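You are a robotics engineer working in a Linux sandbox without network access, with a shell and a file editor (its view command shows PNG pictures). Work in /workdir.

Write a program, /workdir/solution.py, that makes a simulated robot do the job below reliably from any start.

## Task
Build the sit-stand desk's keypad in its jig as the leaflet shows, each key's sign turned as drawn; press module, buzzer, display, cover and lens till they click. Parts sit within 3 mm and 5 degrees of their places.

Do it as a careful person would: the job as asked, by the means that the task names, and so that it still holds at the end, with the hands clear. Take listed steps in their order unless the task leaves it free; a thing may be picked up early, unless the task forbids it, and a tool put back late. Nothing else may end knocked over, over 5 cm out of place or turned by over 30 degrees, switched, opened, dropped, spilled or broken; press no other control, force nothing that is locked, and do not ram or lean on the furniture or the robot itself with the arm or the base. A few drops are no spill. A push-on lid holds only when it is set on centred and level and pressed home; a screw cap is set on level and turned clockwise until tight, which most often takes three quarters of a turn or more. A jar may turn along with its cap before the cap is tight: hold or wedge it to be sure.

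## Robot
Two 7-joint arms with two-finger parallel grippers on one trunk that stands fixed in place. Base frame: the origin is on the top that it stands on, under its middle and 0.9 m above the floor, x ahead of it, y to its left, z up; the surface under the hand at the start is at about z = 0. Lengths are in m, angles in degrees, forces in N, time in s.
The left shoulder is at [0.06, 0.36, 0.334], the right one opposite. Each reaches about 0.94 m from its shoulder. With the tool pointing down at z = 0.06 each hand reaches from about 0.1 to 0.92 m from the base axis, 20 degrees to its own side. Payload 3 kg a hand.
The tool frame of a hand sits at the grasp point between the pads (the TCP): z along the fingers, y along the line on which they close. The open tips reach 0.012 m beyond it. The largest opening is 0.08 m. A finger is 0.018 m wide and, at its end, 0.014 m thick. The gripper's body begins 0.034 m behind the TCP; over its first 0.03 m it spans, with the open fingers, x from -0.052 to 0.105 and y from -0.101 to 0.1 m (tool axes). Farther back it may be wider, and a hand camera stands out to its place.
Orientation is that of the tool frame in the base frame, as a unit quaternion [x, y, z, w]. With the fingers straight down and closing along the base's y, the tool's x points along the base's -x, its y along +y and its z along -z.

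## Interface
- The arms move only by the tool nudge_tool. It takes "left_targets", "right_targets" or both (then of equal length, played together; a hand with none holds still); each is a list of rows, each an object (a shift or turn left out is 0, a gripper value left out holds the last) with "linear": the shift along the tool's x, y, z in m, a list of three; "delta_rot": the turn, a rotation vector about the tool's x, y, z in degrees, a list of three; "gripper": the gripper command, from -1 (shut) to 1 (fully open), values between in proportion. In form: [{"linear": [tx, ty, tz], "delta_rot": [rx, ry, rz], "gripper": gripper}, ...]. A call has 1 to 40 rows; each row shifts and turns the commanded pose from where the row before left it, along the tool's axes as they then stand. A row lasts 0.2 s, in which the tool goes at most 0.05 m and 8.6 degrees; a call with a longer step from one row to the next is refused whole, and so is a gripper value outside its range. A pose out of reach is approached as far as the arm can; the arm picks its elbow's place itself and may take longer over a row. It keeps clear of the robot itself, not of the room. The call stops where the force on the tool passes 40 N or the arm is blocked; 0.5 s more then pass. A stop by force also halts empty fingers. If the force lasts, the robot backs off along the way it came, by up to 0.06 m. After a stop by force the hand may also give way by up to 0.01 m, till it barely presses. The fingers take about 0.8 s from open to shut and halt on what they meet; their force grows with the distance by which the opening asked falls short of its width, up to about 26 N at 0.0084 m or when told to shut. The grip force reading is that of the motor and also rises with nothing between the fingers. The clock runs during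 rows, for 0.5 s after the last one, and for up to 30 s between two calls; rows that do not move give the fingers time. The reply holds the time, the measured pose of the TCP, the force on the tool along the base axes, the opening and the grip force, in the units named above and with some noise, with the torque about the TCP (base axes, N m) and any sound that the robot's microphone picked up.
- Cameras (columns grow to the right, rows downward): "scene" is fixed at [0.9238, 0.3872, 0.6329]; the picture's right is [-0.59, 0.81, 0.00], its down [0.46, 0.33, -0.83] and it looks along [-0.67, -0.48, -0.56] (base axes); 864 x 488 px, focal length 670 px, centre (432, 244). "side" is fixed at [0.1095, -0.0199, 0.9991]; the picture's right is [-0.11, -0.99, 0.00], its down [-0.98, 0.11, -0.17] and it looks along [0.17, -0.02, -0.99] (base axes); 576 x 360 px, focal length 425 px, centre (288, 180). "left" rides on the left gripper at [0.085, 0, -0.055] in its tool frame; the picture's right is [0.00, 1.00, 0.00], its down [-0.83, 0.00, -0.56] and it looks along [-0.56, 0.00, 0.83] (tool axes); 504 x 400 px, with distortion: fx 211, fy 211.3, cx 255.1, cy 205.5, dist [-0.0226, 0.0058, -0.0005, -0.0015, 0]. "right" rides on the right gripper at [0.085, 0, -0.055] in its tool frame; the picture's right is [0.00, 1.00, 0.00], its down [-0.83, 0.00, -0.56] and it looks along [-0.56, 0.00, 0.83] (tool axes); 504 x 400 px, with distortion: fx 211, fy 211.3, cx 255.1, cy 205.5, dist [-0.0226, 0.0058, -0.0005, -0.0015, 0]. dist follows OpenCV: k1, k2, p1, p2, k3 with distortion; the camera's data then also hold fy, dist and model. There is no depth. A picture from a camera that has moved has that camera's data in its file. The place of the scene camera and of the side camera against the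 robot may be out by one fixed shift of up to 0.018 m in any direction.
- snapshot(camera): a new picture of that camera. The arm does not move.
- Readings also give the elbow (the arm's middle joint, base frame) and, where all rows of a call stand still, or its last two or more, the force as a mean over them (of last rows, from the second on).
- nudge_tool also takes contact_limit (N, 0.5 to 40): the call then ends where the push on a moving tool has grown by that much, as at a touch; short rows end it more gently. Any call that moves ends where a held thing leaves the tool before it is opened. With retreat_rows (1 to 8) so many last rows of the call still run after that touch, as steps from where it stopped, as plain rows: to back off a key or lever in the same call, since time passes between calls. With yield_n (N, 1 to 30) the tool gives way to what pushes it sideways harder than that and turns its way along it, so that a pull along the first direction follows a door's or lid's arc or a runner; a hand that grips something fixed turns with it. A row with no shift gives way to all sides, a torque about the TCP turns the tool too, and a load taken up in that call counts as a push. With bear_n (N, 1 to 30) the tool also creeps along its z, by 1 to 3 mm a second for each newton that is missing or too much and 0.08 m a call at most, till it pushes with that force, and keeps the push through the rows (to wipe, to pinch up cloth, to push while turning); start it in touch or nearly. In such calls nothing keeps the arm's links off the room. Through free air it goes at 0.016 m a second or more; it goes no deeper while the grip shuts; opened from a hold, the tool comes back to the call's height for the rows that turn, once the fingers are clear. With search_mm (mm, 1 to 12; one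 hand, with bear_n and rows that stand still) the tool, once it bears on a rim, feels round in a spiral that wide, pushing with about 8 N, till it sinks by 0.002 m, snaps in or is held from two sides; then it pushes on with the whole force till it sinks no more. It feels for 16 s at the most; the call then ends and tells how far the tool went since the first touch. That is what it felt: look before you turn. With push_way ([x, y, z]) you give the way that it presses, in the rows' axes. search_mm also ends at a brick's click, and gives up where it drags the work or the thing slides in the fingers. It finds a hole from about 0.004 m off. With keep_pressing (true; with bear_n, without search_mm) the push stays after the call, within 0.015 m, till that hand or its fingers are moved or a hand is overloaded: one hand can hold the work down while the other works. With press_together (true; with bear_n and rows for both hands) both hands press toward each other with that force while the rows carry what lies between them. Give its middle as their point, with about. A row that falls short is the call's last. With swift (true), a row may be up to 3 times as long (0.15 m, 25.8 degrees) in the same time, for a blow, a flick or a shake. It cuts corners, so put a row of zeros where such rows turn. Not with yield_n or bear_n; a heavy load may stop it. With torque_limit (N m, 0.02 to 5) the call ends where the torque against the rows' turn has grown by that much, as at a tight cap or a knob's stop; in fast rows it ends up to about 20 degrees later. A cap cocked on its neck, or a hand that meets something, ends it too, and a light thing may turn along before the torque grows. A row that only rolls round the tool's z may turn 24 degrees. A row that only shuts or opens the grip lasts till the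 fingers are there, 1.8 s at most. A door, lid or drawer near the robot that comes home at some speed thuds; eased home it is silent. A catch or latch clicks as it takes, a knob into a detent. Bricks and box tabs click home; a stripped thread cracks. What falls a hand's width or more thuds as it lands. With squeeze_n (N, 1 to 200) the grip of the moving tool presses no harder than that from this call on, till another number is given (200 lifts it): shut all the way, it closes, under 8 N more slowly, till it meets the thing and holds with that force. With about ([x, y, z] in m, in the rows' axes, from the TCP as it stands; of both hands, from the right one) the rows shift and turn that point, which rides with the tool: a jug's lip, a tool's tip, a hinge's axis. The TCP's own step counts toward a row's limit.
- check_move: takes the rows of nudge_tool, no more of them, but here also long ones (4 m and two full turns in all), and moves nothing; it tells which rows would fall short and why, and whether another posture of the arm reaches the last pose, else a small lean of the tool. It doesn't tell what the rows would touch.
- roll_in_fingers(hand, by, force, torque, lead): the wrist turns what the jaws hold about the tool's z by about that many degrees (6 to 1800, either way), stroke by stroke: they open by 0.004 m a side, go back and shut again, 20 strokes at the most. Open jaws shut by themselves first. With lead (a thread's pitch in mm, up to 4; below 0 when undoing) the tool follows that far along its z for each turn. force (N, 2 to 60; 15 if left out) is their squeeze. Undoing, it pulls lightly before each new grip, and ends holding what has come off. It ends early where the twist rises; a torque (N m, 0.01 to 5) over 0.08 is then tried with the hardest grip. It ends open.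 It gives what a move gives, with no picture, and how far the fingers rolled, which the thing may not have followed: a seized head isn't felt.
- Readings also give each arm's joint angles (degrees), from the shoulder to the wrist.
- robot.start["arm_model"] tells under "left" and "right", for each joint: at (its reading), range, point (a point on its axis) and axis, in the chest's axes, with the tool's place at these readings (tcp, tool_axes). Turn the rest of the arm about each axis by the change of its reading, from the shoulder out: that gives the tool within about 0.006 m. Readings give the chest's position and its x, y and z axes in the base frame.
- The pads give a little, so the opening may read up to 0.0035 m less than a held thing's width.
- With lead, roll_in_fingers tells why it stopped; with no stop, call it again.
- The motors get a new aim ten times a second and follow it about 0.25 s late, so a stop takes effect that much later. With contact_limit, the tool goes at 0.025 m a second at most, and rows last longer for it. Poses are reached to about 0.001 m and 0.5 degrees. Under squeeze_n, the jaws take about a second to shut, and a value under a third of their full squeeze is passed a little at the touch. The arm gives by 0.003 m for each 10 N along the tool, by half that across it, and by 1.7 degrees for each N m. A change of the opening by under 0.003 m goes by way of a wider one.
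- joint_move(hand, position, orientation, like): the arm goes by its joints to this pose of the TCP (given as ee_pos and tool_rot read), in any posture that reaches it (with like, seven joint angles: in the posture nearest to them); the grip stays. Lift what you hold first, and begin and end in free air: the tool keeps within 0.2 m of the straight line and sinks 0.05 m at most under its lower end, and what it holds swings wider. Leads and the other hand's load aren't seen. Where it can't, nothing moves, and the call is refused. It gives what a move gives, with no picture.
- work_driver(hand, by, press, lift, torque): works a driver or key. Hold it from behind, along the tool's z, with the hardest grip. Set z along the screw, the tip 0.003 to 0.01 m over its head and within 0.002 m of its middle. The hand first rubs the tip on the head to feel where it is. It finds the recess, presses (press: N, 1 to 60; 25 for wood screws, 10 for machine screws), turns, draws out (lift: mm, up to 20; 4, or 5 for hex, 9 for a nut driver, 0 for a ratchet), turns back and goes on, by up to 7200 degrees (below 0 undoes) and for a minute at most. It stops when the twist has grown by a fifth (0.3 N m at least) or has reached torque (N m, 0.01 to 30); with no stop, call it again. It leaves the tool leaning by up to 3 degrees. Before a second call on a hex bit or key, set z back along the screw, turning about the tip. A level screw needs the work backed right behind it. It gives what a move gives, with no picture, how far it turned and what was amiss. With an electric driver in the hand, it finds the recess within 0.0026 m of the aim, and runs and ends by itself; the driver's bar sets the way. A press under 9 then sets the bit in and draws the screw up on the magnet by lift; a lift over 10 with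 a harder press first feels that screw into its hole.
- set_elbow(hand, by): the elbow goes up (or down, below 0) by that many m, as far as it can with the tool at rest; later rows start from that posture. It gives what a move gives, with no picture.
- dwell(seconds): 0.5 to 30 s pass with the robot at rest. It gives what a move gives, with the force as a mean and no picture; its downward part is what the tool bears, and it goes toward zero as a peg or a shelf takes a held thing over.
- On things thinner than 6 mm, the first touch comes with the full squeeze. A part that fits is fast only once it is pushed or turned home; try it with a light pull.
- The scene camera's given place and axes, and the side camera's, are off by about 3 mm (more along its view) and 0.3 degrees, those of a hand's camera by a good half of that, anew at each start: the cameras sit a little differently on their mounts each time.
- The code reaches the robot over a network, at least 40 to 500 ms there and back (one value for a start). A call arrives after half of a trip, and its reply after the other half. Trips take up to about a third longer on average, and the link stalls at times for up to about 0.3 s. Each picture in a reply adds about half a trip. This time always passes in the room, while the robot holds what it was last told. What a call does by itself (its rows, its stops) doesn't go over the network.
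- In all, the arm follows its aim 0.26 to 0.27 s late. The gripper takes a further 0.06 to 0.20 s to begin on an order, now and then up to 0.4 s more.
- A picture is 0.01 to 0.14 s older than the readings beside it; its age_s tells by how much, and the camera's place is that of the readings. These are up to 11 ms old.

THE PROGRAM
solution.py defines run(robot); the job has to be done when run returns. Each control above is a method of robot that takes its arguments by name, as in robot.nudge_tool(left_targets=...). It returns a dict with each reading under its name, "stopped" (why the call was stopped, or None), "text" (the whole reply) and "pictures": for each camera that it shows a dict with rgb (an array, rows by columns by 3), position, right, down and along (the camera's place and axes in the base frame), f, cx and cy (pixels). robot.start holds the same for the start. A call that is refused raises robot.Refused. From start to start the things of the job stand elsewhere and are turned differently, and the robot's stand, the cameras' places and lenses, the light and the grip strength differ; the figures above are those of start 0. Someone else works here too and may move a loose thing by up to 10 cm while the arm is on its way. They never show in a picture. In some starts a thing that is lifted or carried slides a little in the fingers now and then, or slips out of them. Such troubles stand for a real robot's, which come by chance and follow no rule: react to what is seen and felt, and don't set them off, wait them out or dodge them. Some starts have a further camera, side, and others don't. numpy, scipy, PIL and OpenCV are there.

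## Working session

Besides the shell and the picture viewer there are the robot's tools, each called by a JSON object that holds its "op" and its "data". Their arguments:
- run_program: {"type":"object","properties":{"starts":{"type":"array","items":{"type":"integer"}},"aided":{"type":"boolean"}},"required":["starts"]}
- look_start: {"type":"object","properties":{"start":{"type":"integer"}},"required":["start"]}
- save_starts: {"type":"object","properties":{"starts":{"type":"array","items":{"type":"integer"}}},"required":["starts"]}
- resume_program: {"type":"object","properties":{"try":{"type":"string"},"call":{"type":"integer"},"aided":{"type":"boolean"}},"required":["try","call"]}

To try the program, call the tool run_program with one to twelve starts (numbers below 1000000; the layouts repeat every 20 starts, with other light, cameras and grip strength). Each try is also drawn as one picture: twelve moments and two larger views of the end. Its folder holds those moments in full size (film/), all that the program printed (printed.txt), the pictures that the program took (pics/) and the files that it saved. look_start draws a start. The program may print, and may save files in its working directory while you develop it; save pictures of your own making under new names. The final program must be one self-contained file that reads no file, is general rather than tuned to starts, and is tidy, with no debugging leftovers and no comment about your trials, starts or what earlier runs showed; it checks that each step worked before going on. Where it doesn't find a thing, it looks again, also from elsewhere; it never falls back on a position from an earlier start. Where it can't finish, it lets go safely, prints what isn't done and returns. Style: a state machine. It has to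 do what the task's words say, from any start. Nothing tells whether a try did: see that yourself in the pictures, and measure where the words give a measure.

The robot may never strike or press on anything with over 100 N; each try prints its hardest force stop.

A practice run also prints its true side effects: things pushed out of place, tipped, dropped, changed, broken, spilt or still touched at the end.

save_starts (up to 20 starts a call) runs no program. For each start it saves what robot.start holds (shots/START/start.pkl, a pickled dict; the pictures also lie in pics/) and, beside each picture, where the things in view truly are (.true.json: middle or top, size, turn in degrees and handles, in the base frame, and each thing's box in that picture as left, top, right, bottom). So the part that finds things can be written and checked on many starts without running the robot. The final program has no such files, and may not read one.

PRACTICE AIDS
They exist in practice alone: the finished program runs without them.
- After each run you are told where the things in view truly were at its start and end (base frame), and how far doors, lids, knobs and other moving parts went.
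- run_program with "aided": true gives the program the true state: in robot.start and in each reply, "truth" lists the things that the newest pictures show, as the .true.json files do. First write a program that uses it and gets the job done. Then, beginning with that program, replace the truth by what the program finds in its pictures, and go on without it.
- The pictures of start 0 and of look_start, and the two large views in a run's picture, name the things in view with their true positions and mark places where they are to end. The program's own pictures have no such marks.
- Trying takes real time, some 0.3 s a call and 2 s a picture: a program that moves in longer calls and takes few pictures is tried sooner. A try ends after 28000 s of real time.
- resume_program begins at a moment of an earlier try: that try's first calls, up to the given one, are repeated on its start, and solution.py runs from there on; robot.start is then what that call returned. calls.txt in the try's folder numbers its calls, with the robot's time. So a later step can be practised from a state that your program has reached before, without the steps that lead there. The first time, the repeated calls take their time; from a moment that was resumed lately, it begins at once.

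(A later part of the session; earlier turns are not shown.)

View /workdir/v/m.png

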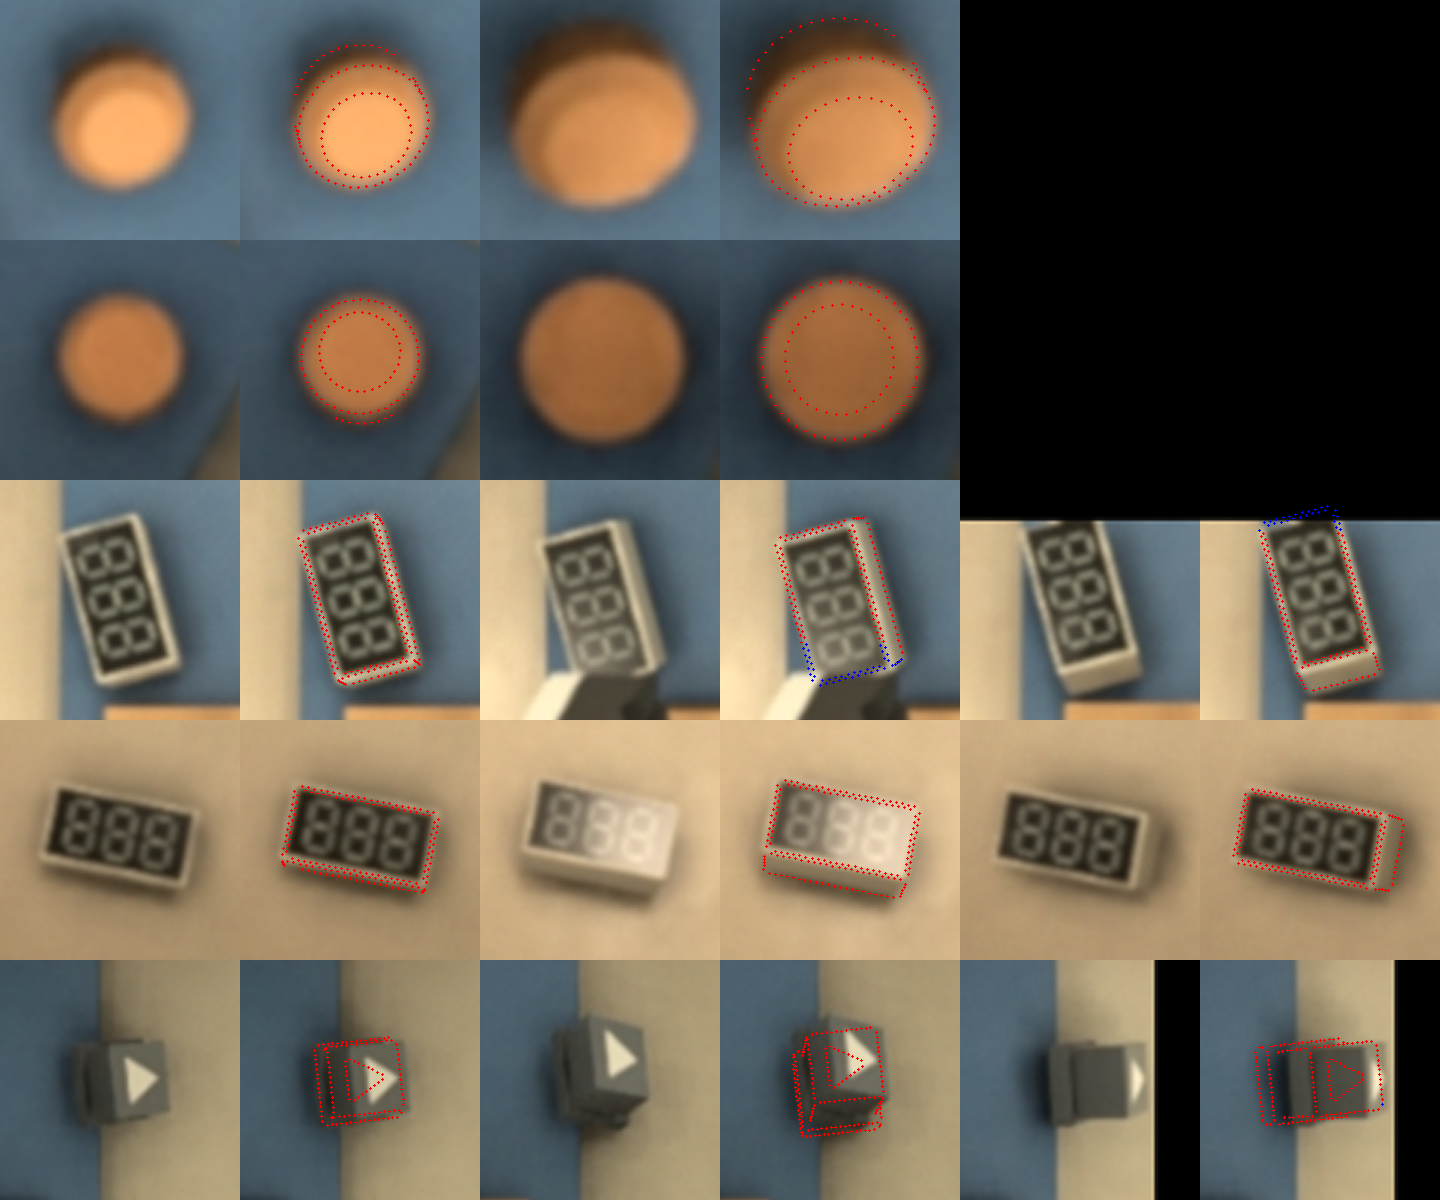

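```bash
cd /workdir; ls; wc -l src/*.py; diff -r src src_038 | head -150
```

```text
__pycache__
dev
pics
runs
shots
solution.py
src
src_017
src_018
src_020
src_023
src_024
src_028
src_037
src_038
start0
v
   134 src/a_geometry.py
   245 src/b_shapes.py
   222 src/c_vision.py
   201 src/d_search.py
   269 src/e_bench.py
   221 src/f_arm.py
   322 src/g_plan.py
   572 src/h_job.py
  2186 total
diff -r src/c_vision.py src_038/c_vision.py
24d23
<     contrast: float = 48.0      # the steepness of its clearest edges, which is less if it is dim or blurred
30,35d28
<         self.contrast = np.percentile([np.linalg.norm(slopes_of(view.rgb[:250]), axis=2) for view in views], 99)
< 
< 
< def slopes_of(image):
<     """The slope at each spot as a complex number."""
<     return cv2.Sobel(image, -1, 1, 0, scale=1 / 8) + 1j * cv2.Sobel(image, -1, 0, 1, scale=1 / 8)
51c44,46
<     doubled = (slopes_of(np.log(np.maximum(rgb, 0) + 0.1).astype(np.float32)) ** 2).sum(-1)
---
>     tone = np.log(np.maximum(rgb, 0) + 0.1).astype(np.float32)
>     slope = cv2.Sobel(tone, -1, 1, 0, scale=1 / 8) + 1j * cv2.Sobel(tone, -1, 0, 1, scale=1 / 8)
>     doubled = (slope ** 2).sum(-1)
138c133
<         return pixels + normals * offsets[:, None], normals, peaks[best] / self.mount.contrast
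---
>         return pixels + normals * offsets[:, None], normals, peaks[best]
210c205
<         trust = np.clip((np.concatenate(strengths) - 0.04) / 0.17, 0, 1)
---
>         trust = np.clip((np.concatenate(strengths) - 2) / 8, 0, 1)
diff -r src/d_search.py src_038/d_search.py
185,186c185,186
< def recognise(kind, starts, views, ground, blocks=(), reach=6 * MM, tint=0.0):
<     """The thing of a kind that best explains the pictures near some rough poses, without sinking into the ground."""
---
> def recognise(kind, starts, views, blocks=(), reach=6 * MM, tint=0.0):
>     """The thing of a kind that best explains the pictures near some rough poses."""
188,198c188,192
< 
<     def fit_from(start, freedom, reaches):
<         fit = fit_shape(shape, start, views, freedom, reaches, blocks)
<         sunk = min(0, *(block.distance(apply(fit.pose, shape.skin)).min() for block in ground))
<         return Fit(fit.pose, fit.score * np.exp(-(sunk / (3 * MM)) ** 4), fit.count)
< 
<     repeats = np.array([0, -1, 1] if kind is FRAME else [0]) * (KEYS_X[1] - KEYS_X[0]) * MM     # of its row of holes
<     slid = [slide(shape, shape.turned(start @ make_pose(along * X), rotation), views, reach, blocks)
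<             for start in starts for along in repeats for rotation in lookalikes(kind)]
<     fits = [fit_from(fit.pose, (2, 2, 0.2, 0.02, 0.02, 6) if lies_flat(fit.pose) else (2, 2, 1.5, 6, 6, 6), (3, 2, 1.5))
<             for fit in sorted(slid, key=lambda fit: -fit.evidence)[:6]]
---
>     slid = [slide(shape, shape.turned(start, rotation), views, reach, blocks)
>             for start in starts for rotation in lookalikes(kind)]
>     fits = [fit_shape(shape, rough.pose, views,
>                       (2, 2, 0.2, 0.02, 0.02, 6) if lies_flat(rough.pose) else (2, 2, 1.5, 6, 6, 6), (3, 2, 1.5), blocks)
>             for rough in sorted(slid, key=lambda fit: -fit.evidence)[:6]]
200,201c194,197
<     freer = fit_from(fit.pose, (1, 1, 1, 4, 4, 3), (2, 1.5))
<     return as_thing(kind, freer if freer.score > fit.score + 0.06 else fit, views, blocks, tint)
---
>     freer = fit_shape(shape, fit.pose, views, (1, 1, 1, 4, 4, 3), (2, 1.5), blocks)
>     if freer.score > fit.score + 0.06:
>         fit = freer
>     return as_thing(kind, fit, views, blocks, tint)
diff -r src/e_bench.py src_038/e_bench.py
74d73
<         self.least = FOUND      # the score that a thing needs; it is eased while a part stays unfound
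154,157d152
<     def ground(self):
<         """The table, and the mat as far as it surely reaches."""
<         return [TABLE, self.mat.at(np.eye(4), -3 * MM * (X + Y))]
< 
200c195
<         guesses = [recognise(kind, self.restings(kind, eye, point, rotation), best_views(point, views), self.ground())
---
>         guesses = [recognise(kind, self.restings(kind, eye, point, rotation), best_views(point, views))
226,227c221
<                 if (guess.score > self.least and guess.kind in kinds
<                         and not refuted and not any(map(guess.overlaps, others))):
---
>                 if guess.score > FOUND and guess.kind in kinds and not refuted and not any(map(guess.overlaps, others)):
244c238
<         best = recognise(kind, starts, views, self.ground(), blocks, 4 * MM, thing.tint)
---
>         best = recognise(kind, starts, views, blocks, 4 * MM, thing.tint)
249,250c243
<                     starts = self.restings(kind, eye, point, rotation, thing)
<                     guess = recognise(kind, starts, views, self.ground(), blocks, 4 * MM)
---
>                     guess = recognise(kind, self.restings(kind, eye, point, rotation, thing), views, blocks, 4 * MM)
253c246
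<         if best.score > self.least:
---
>         if best.score > FOUND:
diff -r src/h_job.py src_038/h_job.py
8c8
< SCAN_SHIFTS = (0.0, -0.025, 0.025, 0.05)        # of these spots, each time that they are gone over
---
> SCAN_SHIFTS = (-0.025, 0.025, 0.05, 0.0)        # of these spots, each time that they are gone over again
58d57
<         self.scan_shifts = itertools.cycle(SCAN_SHIFTS)
176c175
<     def scan(self):
---
>     def scan(self, shift=0.0):
178c177
<         views, shift = [], next(self.scan_shifts)
---
>         views = []
237c236
<         views = self.scan()
---
>         views = self.scan(0.03 * (self.visits[State.SURVEY] - 1))
258d256
<         self.bench.least = FOUND
289d286
<             bench.least = FOUND - 0.03 * self.scans
291c288
<             views = self.scan()
---
>             views = self.scan(SCAN_SHIFTS[self.scans - 1])
307c304
<         if not things or self.astray is not None or bench.missing() and not self.visits[State.SEARCH]:
---
>         if not things or self.astray is not None:
```

```bash
cd /workdir; cat src/a_geometry.py src/b_shapes.py
```

```text
import itertools
import re
from collections import Counter
from dataclasses import dataclass, field
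from enum import Enum, auto
from functools import cache, cached_property

import cv2
import numpy as np
from scipy.optimize import differential_evolution
from scipy.spatial.transform import Rotation

MM = 0.001
X, Y, Z = np.eye(3)


# ---------------------------------------------------------------- geometry

def unit(v):
    return v / (np.linalg.norm(v, axis=-1, keepdims=True) + 1e-12)


def turn(axis, degrees=1.0):
    """Rotation matrix about an axis; with one argument, from a rotation vector in degrees."""
    return Rotation.from_rotvec(np.asarray(axis, float) * degrees, degrees=True).as_matrix()


def turn_of(rotation):
    return Rotation.from_matrix(rotation).as_rotvec(degrees=True)


def wrap(degrees, period=360.0):
    return (degrees + period / 2) % period - period / 2


def angle_between(a, b):
    return float(np.degrees(np.arccos(np.clip(unit(a) @ unit(b), -1, 1))))


def swing(a, b):
    """Rotation vector (degrees) of the shortest turn from direction a to direction b."""
    return unit(np.cross(a, b)) * angle_between(a, b)


def make_pose(position=(0, 0, 0), rotation=None):
    pose = np.eye(4)
    pose[:3, 3] = position
    if rotation is not None:
        pose[:3, :3] = rotation
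    return pose


def flat_pose(position, yaw):
    return make_pose(position, turn(Z, yaw))


def inverse(pose):
    return make_pose(-pose[:3, :3].T @ pose[:3, 3], pose[:3, :3].T)


def apply(pose, points):
    return np.asarray(points) @ pose[:3, :3].T + pose[:3, 3]


def shifted(pose, shift):
    return make_pose(pose[:3, 3] + shift, pose[:3, :3])


def yaw_of(pose):
    return float(np.degrees(np.arctan2(pose[1, 0] - pose[0, 1], pose[0, 0] + pose[1, 1])))


def tilt_of(pose):
    return angle_between(pose[:3, 2], Z)


def gap_between(a, b):
    """Distance and angle between two poses."""
    return (float(np.linalg.norm(a[:3, 3] - b[:3, 3])),
            float(np.linalg.norm(turn_of(a[:3, :3].T @ b[:3, :3]))))


@dataclass
class Block:
    """A solid box, or a cylinder along its z."""
    pose: np.ndarray
    half: np.ndarray
    round: bool = False

    @staticmethod
    def of(x, y, z, round=False):
        """From three (low, high) ranges in mm."""
        ranges = np.sort(np.array([x, y, z], float)) * MM
        return Block(make_pose(ranges.mean(1)), np.ptp(ranges, axis=1) / 2, round)

    def at(self, pose, grow=0.0):
        return Block(pose @ self.pose, self.half + grow, self.round)

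    @cached_property
    def bounds(self):
        reach = np.abs(self.pose[:3, :3]) @ self.half
        return self.pose[:3, 3] - reach, self.pose[:3, 3] + reach

    def distance(self, points):
        """Distance from the surface, below zero inside."""
        local = np.abs(apply(inverse(self.pose), points))
        beyond = local - self.half
        if self.round:
            beyond = np.c_[np.hypot(local[:, 0], local[:, 1]) - self.half[0], beyond[:, 2]]
        return np.linalg.norm(np.maximum(beyond, 0), axis=1) + np.minimum(beyond.max(1), 0)

    def hides(self, points, eye):
        """Which of the points the block hides from the eye."""
        to_local = inverse(self.pose)
        start = apply(to_local, points)
        way = apply(to_local, eye) - start + 1e-12
        a, b = (-self.half - start) / way, (self.half - start) / way
        enter, leave = np.minimum(a, b).max(1), np.maximum(a, b).min(1)
        if self.round:
            length = (way[:, :2] ** 2).sum(1)
            nearest = -(start[:, :2] * way[:, :2]).sum(1) / length
            miss = ((start[:, :2] + nearest[:, None] * way[:, :2]) ** 2).sum(1)
            chord = np.sqrt(np.maximum(self.half[0] ** 2 - miss, 0) / length)
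            enter, leave = np.maximum(enter, nearest - chord), np.minimum(leave, nearest + chord)
        return np.maximum(enter, 0) < np.minimum(leave, 1)

    def skin(self, spacing):
        """Points spread over the surface."""
        ticks = [np.linspace(-1, 1, 2 * int(np.ceil(h / spacing)) + 1) for h in self.half]
        grid = np.stack(np.meshgrid(*ticks), -1).reshape(-1, 3)
        grid = grid[(np.abs(grid) > 1 - 1e-9).any(1)]
        if self.round:
            grid[:, :2] = unit(grid[:, :2]) * np.abs(grid[:, :2]).max(1, keepdims=True)
        return apply(self.pose, grid * self.half)


# ---------------------------------------------------------------- the parts and the leaflet's steps

class Shape:
    """A rigid thing as a camera sees it: points along its edges, and the solids that hide them.

    Measures are given in mm. An edge point shows when either of its two normals faces the camera.
    """

    def __init__(self, spacing):
        self.spacing = spacing
        self.edges = np.zeros((0, 4, 3))
        self.blocks = []

    def add(self, points, tangents, first, second):
        rows = np.stack(np.broadcast_arrays(np.asarray(points) * MM, tangents, first, second), 1)
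        self.edges = np.concatenate([self.edges, rows])
        return self

    def line(self, a, b, first=Z, second=Z):
        a, b = np.array(a, float), np.array(b, float)
        count = max(1, int(np.linalg.norm(b - a) / self.spacing))
        along = (np.arange(count)[:, None] + 1) / (count + 1)
        return self.add(a + (b - a) * along, unit(b - a), first, second)

    def polygon(self, corners, z):
        for a, b in zip(corners, corners[1:] + corners[:1]):
            self.line((*a, z), (*b, z))
        return self

    def rect(self, x, y, length, width, z, face=Z, wall=0):
        """A level rectangle. It shows with its face, or with its wall (1 outer, -1 inner)."""
        centre, half = np.array([x, y, z], float), np.array([length, width, 0]) / 2
        for out, along in ((X, Y), (Y, X), (-X, Y), (-Y, X)):
            middle = centre + out * half
            self.line(middle - along * half, middle + along * half, face, wall * out)
        return self

    def circle(self, x, y, radius, z, face=Z, wall=0):
        angles = np.linspace(0, 2 * np.pi, max(10, int(6.3 * radius / self.spacing)), endpoint=False)
        out = np.c_[np.cos(angles), np.sin(angles), 0 * angles]
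        return self.add([x, y, z] + radius * out, np.cross(Z, out), face, wall * out)

    def solid(self, length, width, low, high, round=False, at=(0, 0)):
        self.blocks.append(Block.of((at[0] - length / 2, at[0] + length / 2),
                                    (at[1] - width / 2, at[1] + width / 2), (low, high), round))
        return self

    def box(self, length, width, low, high, foot=True):
        self.rect(0, 0, length, width, high, Z, 1).solid(length, width, low, high)
        if foot:
            self.rect(0, 0, length, width, low, -Z, 1)
        if high - low > 3:
            for i, j in itertools.product((-1, 1), repeat=2):
                corner = (i * length / 2, j * width / 2)
                self.line((*corner, low), (*corner, high), i * X, j * Y)
        return self

    def drum(self, radius, low, high, foot=True):
        self.circle(0, 0, radius, high, Z, 1).solid(2 * radius, 2 * radius, low, high, round=True)
        return self.circle(0, 0, radius, low, -Z, 1) if foot else self

    @cached_property
    def skin(self):
        return np.concatenate([block.skin(max(2 * MM, block.half.max() / 8)) for block in self.blocks])

    @cached_property
    def centre(self):
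        return (self.skin.min(0) + self.skin.max(0)) / 2

    @cached_property
    def size(self):
        return np.ptp(self.skin, axis=0)

    def blocks_at(self, pose, grow=0.0):
        return [block.at(pose, grow) for block in self.blocks]

    def turned(self, pose, rotation):
        """The pose after a turn about the shape's centre, given in the shape's own axes."""
        return pose @ make_pose(self.centre - rotation @ self.centre, rotation)

    def resting(self, place, rotation, level):
        """The pose in which the shape rests on a level, with its centre over a place."""
        position = np.r_[place[:2], 0] - rotation @ self.centre
        position[2] = level - (self.skin @ rotation[2]).min()
        return make_pose(position, rotation)

    def seen_from(self, eye):
        """The edge points that show from an eye in the shape's own frame, and their tangents."""
        to_eye = unit(eye - self.edges[:, 0])
        facing = np.einsum('nij,nj->ni', self.edges[:, 2:], to_eye).max(1) > 0.15
        points, tangents = self.edges[facing, 0], self.edges[facing, 1]
        for block in self.blocks:
            way, radius = eye - block.pose[:3, 3], block.half[0]
            if block.round and block.half[2] > 2 * MM and np.hypot(*way[:2]) > 0.4 * np.linalg.norm(way):
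                angles = np.arctan2(way[1], way[0]) + np.array([-1, 1]) * np.arccos(radius / np.hypot(*way[:2]))
                sides = [[radius * np.cos(a), radius * np.sin(a), z * block.half[2]]
                         for a in angles for z in np.linspace(-0.7, 0.7, 5)]
                points = np.r_[points, apply(block.pose, sides)]
                tangents = np.r_[tangents, np.tile(Z, (len(sides), 1))]
        shown = np.ones(len(points), bool)
        for block in self.blocks:
            shown &= ~block.at(np.eye(4), -0.3 * MM).hides(points, eye)
        return points[shown], tangents[shown]


# Places on the keypad in mm: x runs from the display's end to the keys' end, y to the rear.
KEYS_X = (-22, 12, 46, 80)
PINS = ((-5, 18.5), (63, -18.5))
DISPLAY_AT, MODULE_AT, BUZZER_AT, FRAME_AT = (-68, 10.4), (-89, -14.4), (-57, -14.4), (29, 0)
NEITHER = np.zeros(3)


def jig_shape():
    """The wooden jig with the keypad's shell in it; its origin is level with the wood's top."""
    shape = Shape(5).solid(227.2, 75.2, -7, 0).rect(0, 0, 211.2, 59.2, 0)
    shape.rect(0, 0, 227.2, 75.2, 0, NEITHER, -1).rect(0, 0, 227.2, 75.2, 0, NEITHER, 1)
    for pin in PINS:
        shape.solid(4, 4, 0, 8, round=True, at=pin)
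    return shape


def board_shape():
    shape = Shape(2.5).solid(202, 50, 0, 1.6).rect(0, 0, 201.6, 49.8, 1.6, NEITHER, -1)
    for x in KEYS_X:
        shape.circle(x, 0, 10.56, 3.7, NEITHER, -1).circle(x, 0, 8.44, 3.7, NEITHER, 1).circle(x, 0, 6.1, 1.9)
    shape.circle(*BUZZER_AT, 8.0, 3.7, NEITHER, -1).circle(*BUZZER_AT, 6.3, 3.7, NEITHER, 1)
    for x, y in PINS:
        shape.circle(x, y, 2.6, 1.6)
    return shape


def frame_shape():
    shape = Shape(3).box(134.8, 46, 0, 10.5)
    for z, face in ((10.5, Z), (0, -Z)):
        for x in KEYS_X:
            shape.rect(x - FRAME_AT[0], 0, 26.75, 26.75, z, face)
        for x, y in PINS:
            shape.circle(x - FRAME_AT[0], y, 2.5, z, face)
    return shape


def cover_shape():
    shape = Shape(3).box(209.7, 58, 0, 13.7).rect(*DISPLAY_AT, 43.8, 22.2, 13.7)
    for x in KEYS_X:
        shape.rect(x, 0, 23.7, 23.7, 13.7)
    return shape


def key_shape(sign, head=None):
    shape = Shape(1.6).box(21.6, 21.6, 4.1, 15.6, foot=False).box(26.1, 26.1, 0, 4.1)
    shape.rect(0, 0, 18, 18, 0, -Z).polygon(sign, 15.6)
    return shape.circle(*head, 15.6) if head else shape


@dataclass(eq=False)
class Kind:
    """A kind of part. The fingers hold it by the first solid of its shape."""
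    name: str
    shape: Shape
    colour: tuple           # logarithms of red / green, blue / green and brightness, against the table
    tips: float = 0         # mm from the part's bottom up to the fingertips
    period: int = 360       # degrees after which it is the same again; 0 if it is round

    @property
    def body(self):
        return self.shape.blocks[0]

    @cached_property
    def sides(self):
        """Points over the faces that the pads may touch."""
        return self.body.skin(max(0.8 * MM, self.body.half.max() / 25))

    @property
    def small(self):
        return self.shape.size[0] < 0.06


GREY = (-0.09, 0.14)
MAT_COLOUR = (-0.31, 0.38, -0.5)
JIG = Kind('jig', jig_shape(), (*GREY, -0.95))
BOARD = Kind('circuit board', board_shape(), (-0.65, -0.38, -0.75), tips=-1)
MODULE = Kind('radio module', Shape(1.2).box(17.8, 11.8, 0, 8.4).rect(0, 0, 11.9, 9, 9.5).solid(12, 9, 8, 9.5),
              (-0.5, 0.7, -0.6), tips=3.5, period=180)
BUZZER = Kind('buzzer', Shape(1.0).drum(5.7, 0, 9.4).circle(0, 0, 1.2, 9.4), (-0.03, 0.04, -1.3),
              tips=3.5, period=0)
DISPLAY = Kind('display', Shape(2).box(45.8, 23.9, 0, 10).rect(0, 0, 43.5, 21.6, 10), (-0.04, 0.02, -1.0),
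               tips=3.5, period=180)
DOME = Kind('key dome', Shape(1.0).drum(7.9, 0, 7.2).drum(5.4, 7.2, 9.6, foot=False), (0.31, -0.28, -0.1),
            tips=3, period=0)
FRAME = Kind('key frame', frame_shape(), (-0.03, 0.03, 0.15), tips=3.5, period=180)
ARROW = Kind('arrow key', key_shape([(0, 6.6), (7.2, -5.6), (-7.2, -5.6)]), (*GREY, -0.55), tips=8)
SIT = Kind('sit key', key_shape([(-3.6, 2.7), (-0.9, 2.7), (-0.9, -1.7), (4.6, -1.9), (4.8, -8.7), (2.1, -8.7),
                                 (2.1, -4.5), (-3.4, -4.3)], (-2, 6, 2.6)), (-0.6, 0.72, -0.7), tips=8)
STAND = Kind('stand key', key_shape([(-2.9, 3.9), (2.9, 3.9), (2.8, -9.3), (-2.8, -9.3)], (0, 6.9, 2.55)),
             (-0.88, -0.47, -0.8), tips=8)
COVER = Kind('cover', cover_shape(), (*GREY, -0.85), tips=5)
LENS = Kind('lens', Shape(2).box(49.4, 26.6, 2.9, 4.9).solid(43, 21, 0, 2.9), (0.74, -0.04, -1.3),
            tips=1.8, period=180)


@dataclass(eq=False)
class Step:
    """One part's place on the keypad, in mm from the middle of the board's underside."""
    kind: Kind
    at: tuple
    seat: float             # height of the part's bottom when it is home
    entry: float            # how far above that it first meets its guides
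    guide: Kind             # the part that it is lined up with
    yaw: float = 0
    clicks: bool = False
    floor: float = 0        # height, over the seat, of what lies under the fingertips
    play: float = 2         # how far it may sit off its place as the guide gives it

    @property
    def pose(self):
        return flat_pose(np.array([*self.at, self.seat]) * MM, self.yaw)


STEPS = [
    Step(BOARD, (0, 0), 0, 12, JIG, floor=1.3, play=3),
    Step(MODULE, MODULE_AT, 1.6, 3, BOARD, clicks=True),
    Step(BUZZER, BUZZER_AT, 1.6, 3, BOARD, clicks=True),
    Step(DISPLAY, DISPLAY_AT, 1.6, 3, BOARD, clicks=True),
    *[Step(DOME, (x, 0), 1.6, 3, BOARD) for x in KEYS_X],
    Step(FRAME, FRAME_AT, 1.6, 11, BOARD),
    Step(ARROW, (KEYS_X[0], 0), 7.1, 5, FRAME),
    Step(ARROW, (KEYS_X[1], 0), 7.1, 5, FRAME, yaw=180),
    Step(SIT, (KEYS_X[2], 0), 7.1, 5, FRAME),
    Step(STAND, (KEYS_X[3], 0), 7.1, 5, FRAME),
    Step(COVER, (0, 0), 1.6, 10, FRAME, clicks=True),
    Step(LENS, DISPLAY_AT, 12.4, 3, COVER, clicks=True, floor=2.9),
]

# Heights as the arms read them.
TABLE_TOP, MAT_TOP, JIG_TOP, BOARD_SEAT = 0.5 * MM, 9.0 * MM, 16.0 * MM, 15.2 * MM

# The board and the lens are laid out on two risers each.
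RISER = 8 * MM
RISERS = {kind: [Block.of((x - 4, x + 4), (-half, half), (-8, 0)) for x in (-apart, apart)]
          for kind, apart, half in ((BOARD, 57, 30), (LENS, 13, 17))}

# A bar between two key holes: its place along the part, and its width.
BARS = {COVER: (-5 * MM, 10.3 * MM), FRAME: (0, 7.25 * MM)}
```

```bash
cd /workdir; cat src/c_vision.py src/d_search.py
```

```text
# ---------------------------------------------------------------- pictures and edge fitting

CAMERA = make_pose((0.085, 0, -0.055), turn(Y, -34.25) @ turn(Z, 90))
FULL_OPENING = 0.08
TIP = 12 * MM


def finger_blocks(opening):
    """The two fingers in the tool frame."""
    inner = opening / MM / 2
    return [Block.of((-wide, wide), (side * (inner + near), side * (inner + far)), span)
            for wide, near, far, span in ((9, 0, 14, (-7, 12)), (10, 6, 21, (-18, -3)), (11, 8, 28, (-34, -18)))
            for side in (-1, 1)]


@dataclass
class Mount:
    """What is known of one hand camera's errors."""
    error: np.ndarray = field(default_factory=lambda: np.zeros(7))      # shift, turn and scale in its own frame
    offsets: list = field(default_factory=list)                         # its stated places against the tool's
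    white: np.ndarray = field(default_factory=lambda: np.ones(3))       # the table's colour in its pictures
    contrast: float = 48.0      # the steepness of its clearest edges, which is less if it is dim or blurred

    def balance(self, views):
        pixels = np.concatenate([view.rgb[:250:5, ::5].reshape(-1, 3) for view in views])
        by_blue = pixels[np.argsort(pixels[:, 2] / (pixels[:, 0] + 1))]
        self.white = np.median(by_blue[len(pixels) // 12:len(pixels) // 3], axis=0)
        self.contrast = np.percentile([np.linalg.norm(slopes_of(view.rgb[:250]), axis=2) for view in views], 99)


def slopes_of(image):
    """The slope at each spot as a complex number."""
    return cv2.Sobel(image, -1, 1, 0, scale=1 / 8) + 1j * cv2.Sobel(image, -1, 0, 1, scale=1 / 8)


def likeness(rgb, colour):
    """From 0 to 1: how much white-balanced pixels look like a colour, in shade or with some gloss."""
    rgb = np.maximum(rgb, 0) + 0.02
    hue = np.stack([np.log(rgb[..., 0] / rgb[..., 1]), np.log(rgb[..., 2] / rgb[..., 1])], -1)
    strength = np.hypot(*colour[:2])
    along = np.array(colour[:2]) / strength
    return np.exp(-((hue @ along - strength) / (0.08 + 0.35 * strength)) ** 2
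                  - ((hue @ [-along[1], along[0]]) / (0.07 + 0.15 * strength)) ** 2
                  - ((np.log(rgb.mean(-1)) - colour[2]) / 0.8) ** 2)


def grain_of(rgb, faint):
    """Each spot's edge direction as a doubled angle, with a strength that levels off at 1."""
    doubled = (slopes_of(np.log(np.maximum(rgb, 0) + 0.1).astype(np.float32)) ** 2).sum(-1)
    doubled /= np.abs(doubled) + faint ** 2
    return np.stack([doubled.real, doubled.imag], -1)


class View:
    """One picture of a hand camera, with the pose of the tool that carried it."""

    def __init__(self, picture, tool, opening, mount):
        self.rgb = cv2.GaussianBlur(np.asarray(picture['rgb'], np.float32), (0, 0), 0.5)
        axes = Rotation.from_matrix(np.c_[picture['right'], picture['down'], picture['along']])
        self.stated = make_pose(picture['position'], axes.as_matrix())
        self.focal = np.array([picture['f'], picture.get('fy', picture['f'])])
        self.centre = np.array([picture['cx'], picture['cy']])
        self.distortion = np.array(picture.get('dist', np.zeros(5)), float)
        self.mount = mount
        mount.offsets.append(self.stated[:3, 3] - (tool @ CAMERA)[:3, 3])
        self.remount()
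        self.open = np.zeros(self.rgb.shape[:2], np.uint8)
        self.open[4:-4, 4:-4] = 1
        for block in [*finger_blocks(opening), Block.of((-24, 22), (-102, 102), (-60, -34))]:
            outline = self.project(block.at(self.tool, 1.0 * MM).skin(0.03))
            cv2.fillConvexPoly(self.open, cv2.convexHull(outline.round().astype(np.int32)), 0)

    def remount(self):
        """Takes over what the mount knows by now."""
        error, nominal = self.mount.error, shifted(self.stated, -np.median(self.mount.offsets, axis=0))
        self.tool = nominal @ inverse(CAMERA)
        self.camera = nominal @ make_pose(error[:3], turn(error[3:6]))
        self.eye = self.camera[:3, 3]
        self.zoom = 1 + error[6]

    @cached_property
    def grain(self):
        return grain_of(self.rgb / self.mount.white, 0.12)

    def project(self, points):
        local = (np.asarray(points) - self.eye) @ self.camera[:3, :3]
        depth = np.maximum(local[..., 2], 1e-3)
        x, y = np.clip(local[..., 0] / depth, -3, 3), np.clip(local[..., 1] / depth, -3, 3)
        k1, k2, p1, p2, k3 = self.distortion
        r2 = np.minimum(x * x + y * y, 3)
        radial = 1 + r2 * (k1 + r2 * (k2 + r2 * k3))
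        bent = np.stack([x * radial + 2 * p1 * x * y + p2 * (r2 + 2 * x * x),
                         y * radial + p1 * (r2 + 2 * y * y) + 2 * p2 * x * y], -1)
        return bent * self.focal * self.zoom + self.centre

    def rays(self, pixels):
        plain = (np.asarray(pixels, float).reshape(-1, 1, 2) - self.centre) / (self.focal * self.zoom)
        ideal = cv2.undistortPoints(plain, np.eye(3), self.distortion)[:, 0]
        return unit(np.c_[ideal, np.ones(len(ideal))] @ self.camera[:3, :3].T)

    def sample(self, pixels):
        pixels = np.asarray(pixels, np.float32)
        return cv2.remap(self.rgb, pixels[..., 0], pixels[..., 1], cv2.INTER_CUBIC, None, cv2.BORDER_REPLICATE)

    def colours(self, points):
        pixels = self.project(points if points.ndim == 3 else points[None])
        return self.sample(pixels).reshape(points.shape) / self.mount.white

    def shows(self, points, blocks=()):
        pixels = np.clip(self.project(points).round().astype(int), 0, np.array(self.open.shape[::-1]) - 1)
        shown = self.open[pixels[..., 1], pixels[..., 0]] > 0
        for block in blocks:
            shown &= ~block.hides(points, self.eye)
        return shown

    def outline(self, shape, pose, blocks):
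        """A shape's edge points that show in the picture, their pixels and the way the edges run there."""
        points, tangents = shape.seen_from(apply(inverse(pose), self.eye))
        shown = self.shows(apply(pose, points), blocks)
        pixels = self.project(apply(pose, points[shown]))
        return points[shown], pixels, unit(self.project(apply(pose, (points + 1e-4 * tangents)[shown])) - pixels)

    def find_edges(self, pixels, along, reach):
        """Looks across each model edge: where the picture's edge lies, its normal and its strength."""
        normals = np.c_[-along[:, 1], along[:, 0]]
        steps = np.arange(-reach - 1, reach + 1.01, 0.25)
        across = pixels[:, None] + normals[:, None] * steps[:, None]
        profile = sum(self.sample(across + k * along[:, None]) for k in (-1, 0, 1)) / 3
        slope = np.linalg.norm(profile[:, 4:] - profile[:, :-4], axis=2)
        before, middle, after = slope[:, :-2], slope[:, 1:-1], slope[:, 2:]
        steps = steps[3:-3]
        peaks = np.where((middle > before) & (middle >= after), middle, 0)
        best = np.arange(len(pixels)), (np.sqrt(peaks) * np.exp(-(steps / reach) ** 2)).argmax(1)
        bend = np.minimum(before[best] - 2 * middle[best] + after[best], -1e-6)
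        offsets = steps[best[1]] + 0.25 * np.clip(0.5 * (before[best] - after[best]) / bend, -1, 1)
        return pixels + normals * offsets[:, None], normals, peaks[best] / self.mount.contrast


@dataclass
class Fit:
    pose: np.ndarray
    score: float
    count: int

    @property
    def evidence(self):
        """Grows with each edge point that is found and falls with each one that is missing."""
        return self.count * (self.score - 0.3)


def slide(shape, start, views, reach, blocks=(), axes=(X, Y)):
    """Tries all shifts along two axes up to a reach, for where the pictures' edges run most like the shape's."""
    centre = apply(start, shape.centre)
    step = min(np.linalg.norm(view.eye - centre) / view.focal[0] for view in views)
    ticks = np.linspace(-reach, reach, 2 * int(reach / step) + 1)
    shifts = np.stack(np.meshgrid(ticks, ticks), -1).reshape(-1, 2) @ axes
    total, count = np.zeros(len(shifts)), 0
    for view in views:
        _, pixels, along = view.outline(shape, start, blocks)
        if len(pixels):
            moved = pixels + (view.project(centre + shifts) - view.project(centre))[:, None]
            doubled = -(along @ [1, 1j]) ** 2
            grain = cv2.remap(view.grain, moved.astype(np.float32), None, cv2.INTER_LINEAR)
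            total += grain.reshape(len(shifts), -1) @ np.c_[doubled.real, doubled.imag].ravel()
            count += len(pixels)
    return Fit(shifted(start, shifts[total.argmax()]), total.max() / max(count, 1), count)


def fit_shape(shape, start, views, freedom, reaches=(5, 3, 2, 1.5), blocks=(), axes=np.eye(3), mount=None):
    """Moves a shape until its edges lie on the pictures' edges.

    freedom holds how far it may plausibly be from start: three shifts (mm) and three turns
    (degrees) along axes. If mount is given, the camera's mount is fitted too.
    The score is the share of the edge points that found a clear edge right under them;
    it is less if those of one direction found none.
    """
    scale = np.r_[np.array(freedom[:3]) * MM, freedom[3:]]
    if mount is not None:
        scale = np.r_[scale, [3 * MM] * 3, [0.3] * 3, 0.002]
        first_error = mount.error
    pivot = apply(start, shape.centre)

    def pose_for(state):
        change = state * scale
        if mount is not None:
            mount.error = first_error + change[6:]
            for view in views:
                view.remount()
        rotation = turn(axes @ change[3:6])
        return make_pose(pivot - rotation @ pivot + axes @ change[:3], rotation) @ start

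    def misses(state):
        pose = pose_for(state)
        return np.concatenate([((view.project(apply(pose, points)) - found) * normals).sum(1)
                               for view, points, found, normals in matches])

    state = np.zeros(len(scale))
    for reach in reaches:
        pose, matches, strengths = pose_for(state), [], []
        for view in views:
            points, pixels, along = view.outline(shape, pose, blocks)
            if len(points):
                found, normals, strength = view.find_edges(pixels, along, reach)
                matches.append((view, points, found, normals))
                strengths.append(strength)
        if not matches:
            return Fit(pose, 0.0, 0)
        trust = np.clip((np.concatenate(strengths) - 0.04) / 0.17, 0, 1)
        miss = misses(state)
        slopes = np.stack([(misses(state + step) - miss) / 1e-3 for step in 1e-3 * np.eye(len(state))], 1)
        change = np.zeros(len(state))
        for width in (reach / 2, reach / 3, reach / 4, reach / 4):
            weights = trust / (1 + ((miss + slopes @ change) / width) ** 2) / (2 * width) ** 2
            weighted = slopes.T * weights
            change = -np.linalg.solve(weighted @ slopes + np.eye(len(state)), weighted @ miss + state)
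        state = state + change
    found = trust * np.exp(-(misses(state) / 0.8) ** 2)
    ways = (np.concatenate([match[3] for match in matches]) @ [[1, 0.7, 0, -0.7], [0, 0.7, 1, 0.7]]) ** 4
    weakest = ((found @ ways + 1) / (ways.sum(0) + 1)).min()
    return Fit(pose_for(state), float(min(found.mean(), weakest + 0.25)), len(found))


# ---------------------------------------------------------------- finding things in pictures

CUBE_TURNS = Rotation.create_group('O').as_matrix().round()
LEAFLET_SIZE = (420, 320)


@dataclass(eq=False)
class Thing:
    kind: Kind
    pose: np.ndarray
    score: float = 0.0
    tint: float = 0.0       # how well it has shown its colour so far; glare may hide it in a later picture

    @property
    def centre(self):
        return apply(self.pose, self.kind.shape.centre)

    def blocks(self, grow=0.0):
        return self.kind.shape.blocks_at(self.pose, grow)

    def distance_to(self, other):
        points = apply(self.pose, np.r_[self.kind.shape.skin, [self.kind.body.pose[:3, 3]]])
        return min(block.distance(points).min() for block in other.blocks())

    def overlaps(self, other):
        return min(self.distance_to(other), other.distance_to(self)) < -2.5 * MM


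class TopView:
    """Pictures laid flat on one level; each spot comes from the picture that sees it most steeply."""
    CELL = 1.5 * MM
    FLATTEST = 0.55

    def __init__(self, views, level, around=None, reach=0.22):
        middles = np.array([view.eye[:2] for view in views] if around is None else [around[:2]])
        self.level = level
        self.low = np.maximum(middles.min(0) - reach, (0.06, -0.57))
        high = np.minimum(middles.max(0) + reach, (0.6, 0.57))
        xs, ys = (np.arange(a, b, self.CELL) for a, b in zip(self.low, high))
        points = np.stack(np.broadcast_arrays(xs[None], ys[:, None], level), -1)
        self.rgb = np.ones(points.shape, np.float32)
        self.grain = np.zeros((*points.shape[:2], 2), np.float32)
        self.eyes = np.zeros(points.shape) + Z
        steepest = np.full(points.shape[:2], self.FLATTEST)
        for view in views:
            shown = cv2.erode(view.shows(points).astype(np.uint8), np.ones((3, 3)))
            steep = shown * unit(view.eye - points)[..., 2]
            rgb, better = view.colours(points).astype(np.float32), steep > steepest
            self.rgb[better], self.eyes[better], steepest[better] = rgb[better], view.eye, steep[better]
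            self.grain[better] = grain_of(rgb, 0.1)[better]
        self.grain = cv2.GaussianBlur(self.grain, (0, 0), 0.7)
        self.seen = steepest > self.FLATTEST

    def place(self, cells):
        return self.low + np.asarray(cells) * self.CELL

    def match(self, shape, rotation):
        """For each spot, how well the shape's outline fits with its centre there."""
        points, tangents = shape.seen_from(shape.centre + rotation.T @ [0.02, 0.02, 1])
        cells = np.round((points - shape.centre) @ rotation[:2].T / self.CELL).astype(int)
        doubled = -(tangents @ rotation[:2].T @ [1, 1j]) ** 2
        reach = np.abs(cells).max(0)
        stencil = np.zeros(2 * reach[::-1] + 1, complex)
        np.add.at(stencil, tuple((cells + reach).T[::-1]), doubled / np.abs(doubled).sum())
        return sum(cv2.filter2D(self.grain[..., i], -1, part.astype(np.float32), borderType=cv2.BORDER_CONSTANT)
                   for i, part in enumerate((stencil.real, stencil.imag)))

    def candidates(self, kind, rest, count, taken=()):
        """The likeliest sightings (eye, point, rotation) of a thing that lies with one of its sides up."""
        size, upright = np.abs(rest) @ kind.shape.size, rest[2, 2] > 0.5
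        if not kind.small:
            period = kind.period
        elif upright and abs(size[0] - size[1]) < MM:
            period = 90 if kind.period else 1
        else:
            period = 180
        yaws = np.arange(0, period, min(15, 0.4 / size[:2].max()))
        matches = np.array([self.match(kind.shape, turn(Z, yaw) @ rest) for yaw in yaws])
        width = int(size[:2].min() / self.CELL) | 1
        colour = cv2.blur(cv2.dilate(likeness(self.rgb, kind.colour).astype(np.float32), np.ones((5, 5))), (width, width))
        score = matches.max(0) * np.sqrt(np.clip(colour / 0.5, 0.1, 1))
        for block in taken:
            outline = (block.skin(0.01)[:, :2] - self.low) / self.CELL
            cv2.fillConvexPoly(score, cv2.convexHull(outline.round().astype(np.int32)), 0)
        peaks = np.argwhere((score == cv2.dilate(score, np.ones((width, width)))) & (score > 0.08))
        peaks = sorted(peaks, key=lambda cell: -score[tuple(cell)])[:count]
        doubts = (0, 90) if not upright and abs(size[0] - size[1]) < 3 * MM else (0,)
        return [(self.eyes[row, column], np.r_[self.place((column, row)), self.level],
                 turn(Z, yaws[matches[:, row, column].argmax()] + more) @ rest)
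                for row, column in peaks for more in doubts]


def locate_mat(views):
    top = TopView(views, MAT_TOP)
    mask = ((likeness(top.rgb, MAT_COLOUR) > 0.4) & top.seen).astype(np.uint8)
    _, labels, stats, _ = cv2.connectedComponentsWithStats(cv2.morphologyEx(mask, cv2.MORPH_OPEN, np.ones((5, 5))))
    large = 1 + np.flatnonzero(stats[1:, cv2.CC_STAT_AREA] * top.CELL ** 2 > 0.04 ** 2)
    if not len(large):
        return None
    centre, size, yaw = cv2.minAreaRect(np.argwhere(np.isin(labels, large))[:, ::-1].astype(np.float32))
    return Block(flat_pose([*top.place(centre), MAT_TOP - 1], yaw), np.r_[(np.array(size) + 2.5) * top.CELL / 2, 1])


def locate_leaflet(first, second):
    """The leaflet's stand as a block behind its printed face, from two pictures of it."""
    sift = cv2.SIFT_create(contrastThreshold=0.015)
    (spots1, marks1), (spots2, marks2) = (
        sift.detectAndCompute(cv2.cvtColor(view.rgb, cv2.COLOR_RGB2GRAY).astype(np.uint8), view.open)
        for view in (first, second))
    pairs = [a for a, b in cv2.BFMatcher().knnMatch(marks1, marks2, k=2) if a.distance < 0.85 * b.distance]
    rays1 = first.rays([spots1[pair.queryIdx].pt for pair in pairs])
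    rays2 = second.rays([spots2[pair.trainIdx].pt for pair in pairs])
    across, base = np.cross(rays1, rays2), second.eye - first.eye
    lengths = (np.cross(base, rays2) * across).sum(1) / ((across ** 2).sum(1) + 1e-12)
    points = first.eye + rays1 * lengths[:, None]
    points = points[(np.abs(unit(across) @ base) < 3 * MM) & (lengths > 0) & (lengths < 0.7) & (points[:, 2] > 0.03)]
    if len(points) < 12:
        return None
    triples = points[np.random.default_rng(0).integers(len(points), size=(500, 3))]
    normals = unit(np.cross(triples[:, 1] - triples[:, 0], triples[:, 2] - triples[:, 0]))
    near = np.abs(normals @ points.T - (normals * triples[:, 0]).sum(1, keepdims=True)) < 3 * MM
    face = points[near[(near.sum(1) * (np.abs(normals[:, 0]) > 0.5)).argmax()]]
    if len(face) < 12:
        return None
    normal = np.linalg.svd(face - face.mean(0))[2][2]
    normal *= np.sign(normal[0])
    sideways = unit(np.cross(Z, normal))
    pose = make_pose(face.mean(0), np.c_[normal, sideways, np.cross(normal, sideways)])
    span = apply(inverse(pose), face)[:, 1] / MM
    foot = -pose[2, 3] / pose[2, 2] / MM
    width, height = LEAFLET_SIZE
    return Block.of((0, 100), (span.max() - width, span.min() + width), (foot, foot + height)).at(pose)


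def rests_of(kind):
    """The ways in which a thing can lie, the flat one first."""
    if not kind.small:
        return [np.eye(3)]
    square = abs(kind.shape.size[0] - kind.shape.size[1]) < MM
    return [np.eye(3), turn(X, 90)] + ([] if square else [turn(Y, 90)])


@cache
def lookalikes(kind):
    """The turns that leave a thing's rough outline as it is, but not the thing itself."""
    found = []
    for rotation in sorted(CUBE_TURNS, key=lambda r: -np.trace(r) - 10 * r[2, 2]):
        same_outline = abs(rotation[2, 2]) == 1 and np.allclose(np.abs(rotation) @ kind.shape.size, kind.shape.size)
        is_new = all((other.T @ rotation)[2, 2] < 1 or wrap(yaw_of(other.T @ rotation), kind.period or 90)
                     for other in found)
        if same_outline and is_new and (rotation[2, 2] > 0 or kind.small or kind is FRAME):
            found.append(rotation)
    return found


def colour_share(kind, pose, views, blocks=()):
    """From 0 to 1: how well the better half of a thing's surface shows its colour."""
    points = apply(pose, kind.body.at(np.eye(4), -min(1.2 * MM, kind.body.half.min())).skin(kind.body.half.max() / 4))
    shares = []
    for view in views:
        shown = points[view.shows(points, blocks)]
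        if len(shown) > 5:
            values = np.sort(likeness(view.colours(shown), kind.colour))
            shares.append(values[len(values) // 2:].mean())
    return max(shares, default=0.0)


def best_views(point, views, count=3):
    shown = [view for view in views if view.shows(point + 5 * MM * np.array([X, -X, Y, -Y])).all()]
    return sorted(shown, key=lambda view: np.linalg.norm(view.eye - point))[:count]


def lies_flat(pose):
    return np.abs(pose[2, :3]).max() > 0.999


def as_thing(kind, fit, views, blocks, tint):
    """The thing that a fit stands for, with a score that also goes by its colour."""
    tint = max(tint, colour_share(kind, fit.pose, views, blocks))
    return Thing(kind, fit.pose, fit.score * min(1.0, 0.3 + 1.4 * tint), tint)


def recognise(kind, starts, views, ground, blocks=(), reach=6 * MM, tint=0.0):
    """The thing of a kind that best explains the pictures near some rough poses, without sinking into the ground."""
    shape = kind.shape

    def fit_from(start, freedom, reaches):
        fit = fit_shape(shape, start, views, freedom, reaches, blocks)
        sunk = min(0, *(block.distance(apply(fit.pose, shape.skin)).min() for block in ground))
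        return Fit(fit.pose, fit.score * np.exp(-(sunk / (3 * MM)) ** 4), fit.count)

    repeats = np.array([0, -1, 1] if kind is FRAME else [0]) * (KEYS_X[1] - KEYS_X[0]) * MM     # of its row of holes
    slid = [slide(shape, shape.turned(start @ make_pose(along * X), rotation), views, reach, blocks)
            for start in starts for along in repeats for rotation in lookalikes(kind)]
    fits = [fit_from(fit.pose, (2, 2, 0.2, 0.02, 0.02, 6) if lies_flat(fit.pose) else (2, 2, 1.5, 6, 6, 6), (3, 2, 1.5))
            for fit in sorted(slid, key=lambda fit: -fit.evidence)[:6]]
    fit = max(fits, key=lambda fit: fit.evidence * (1.1 if lies_flat(fit.pose) else 1))
    freer = fit_from(fit.pose, (1, 1, 1, 4, 4, 3), (2, 1.5))
    return as_thing(kind, freer if freer.score > fit.score + 0.06 else fit, views, blocks, tint)
```

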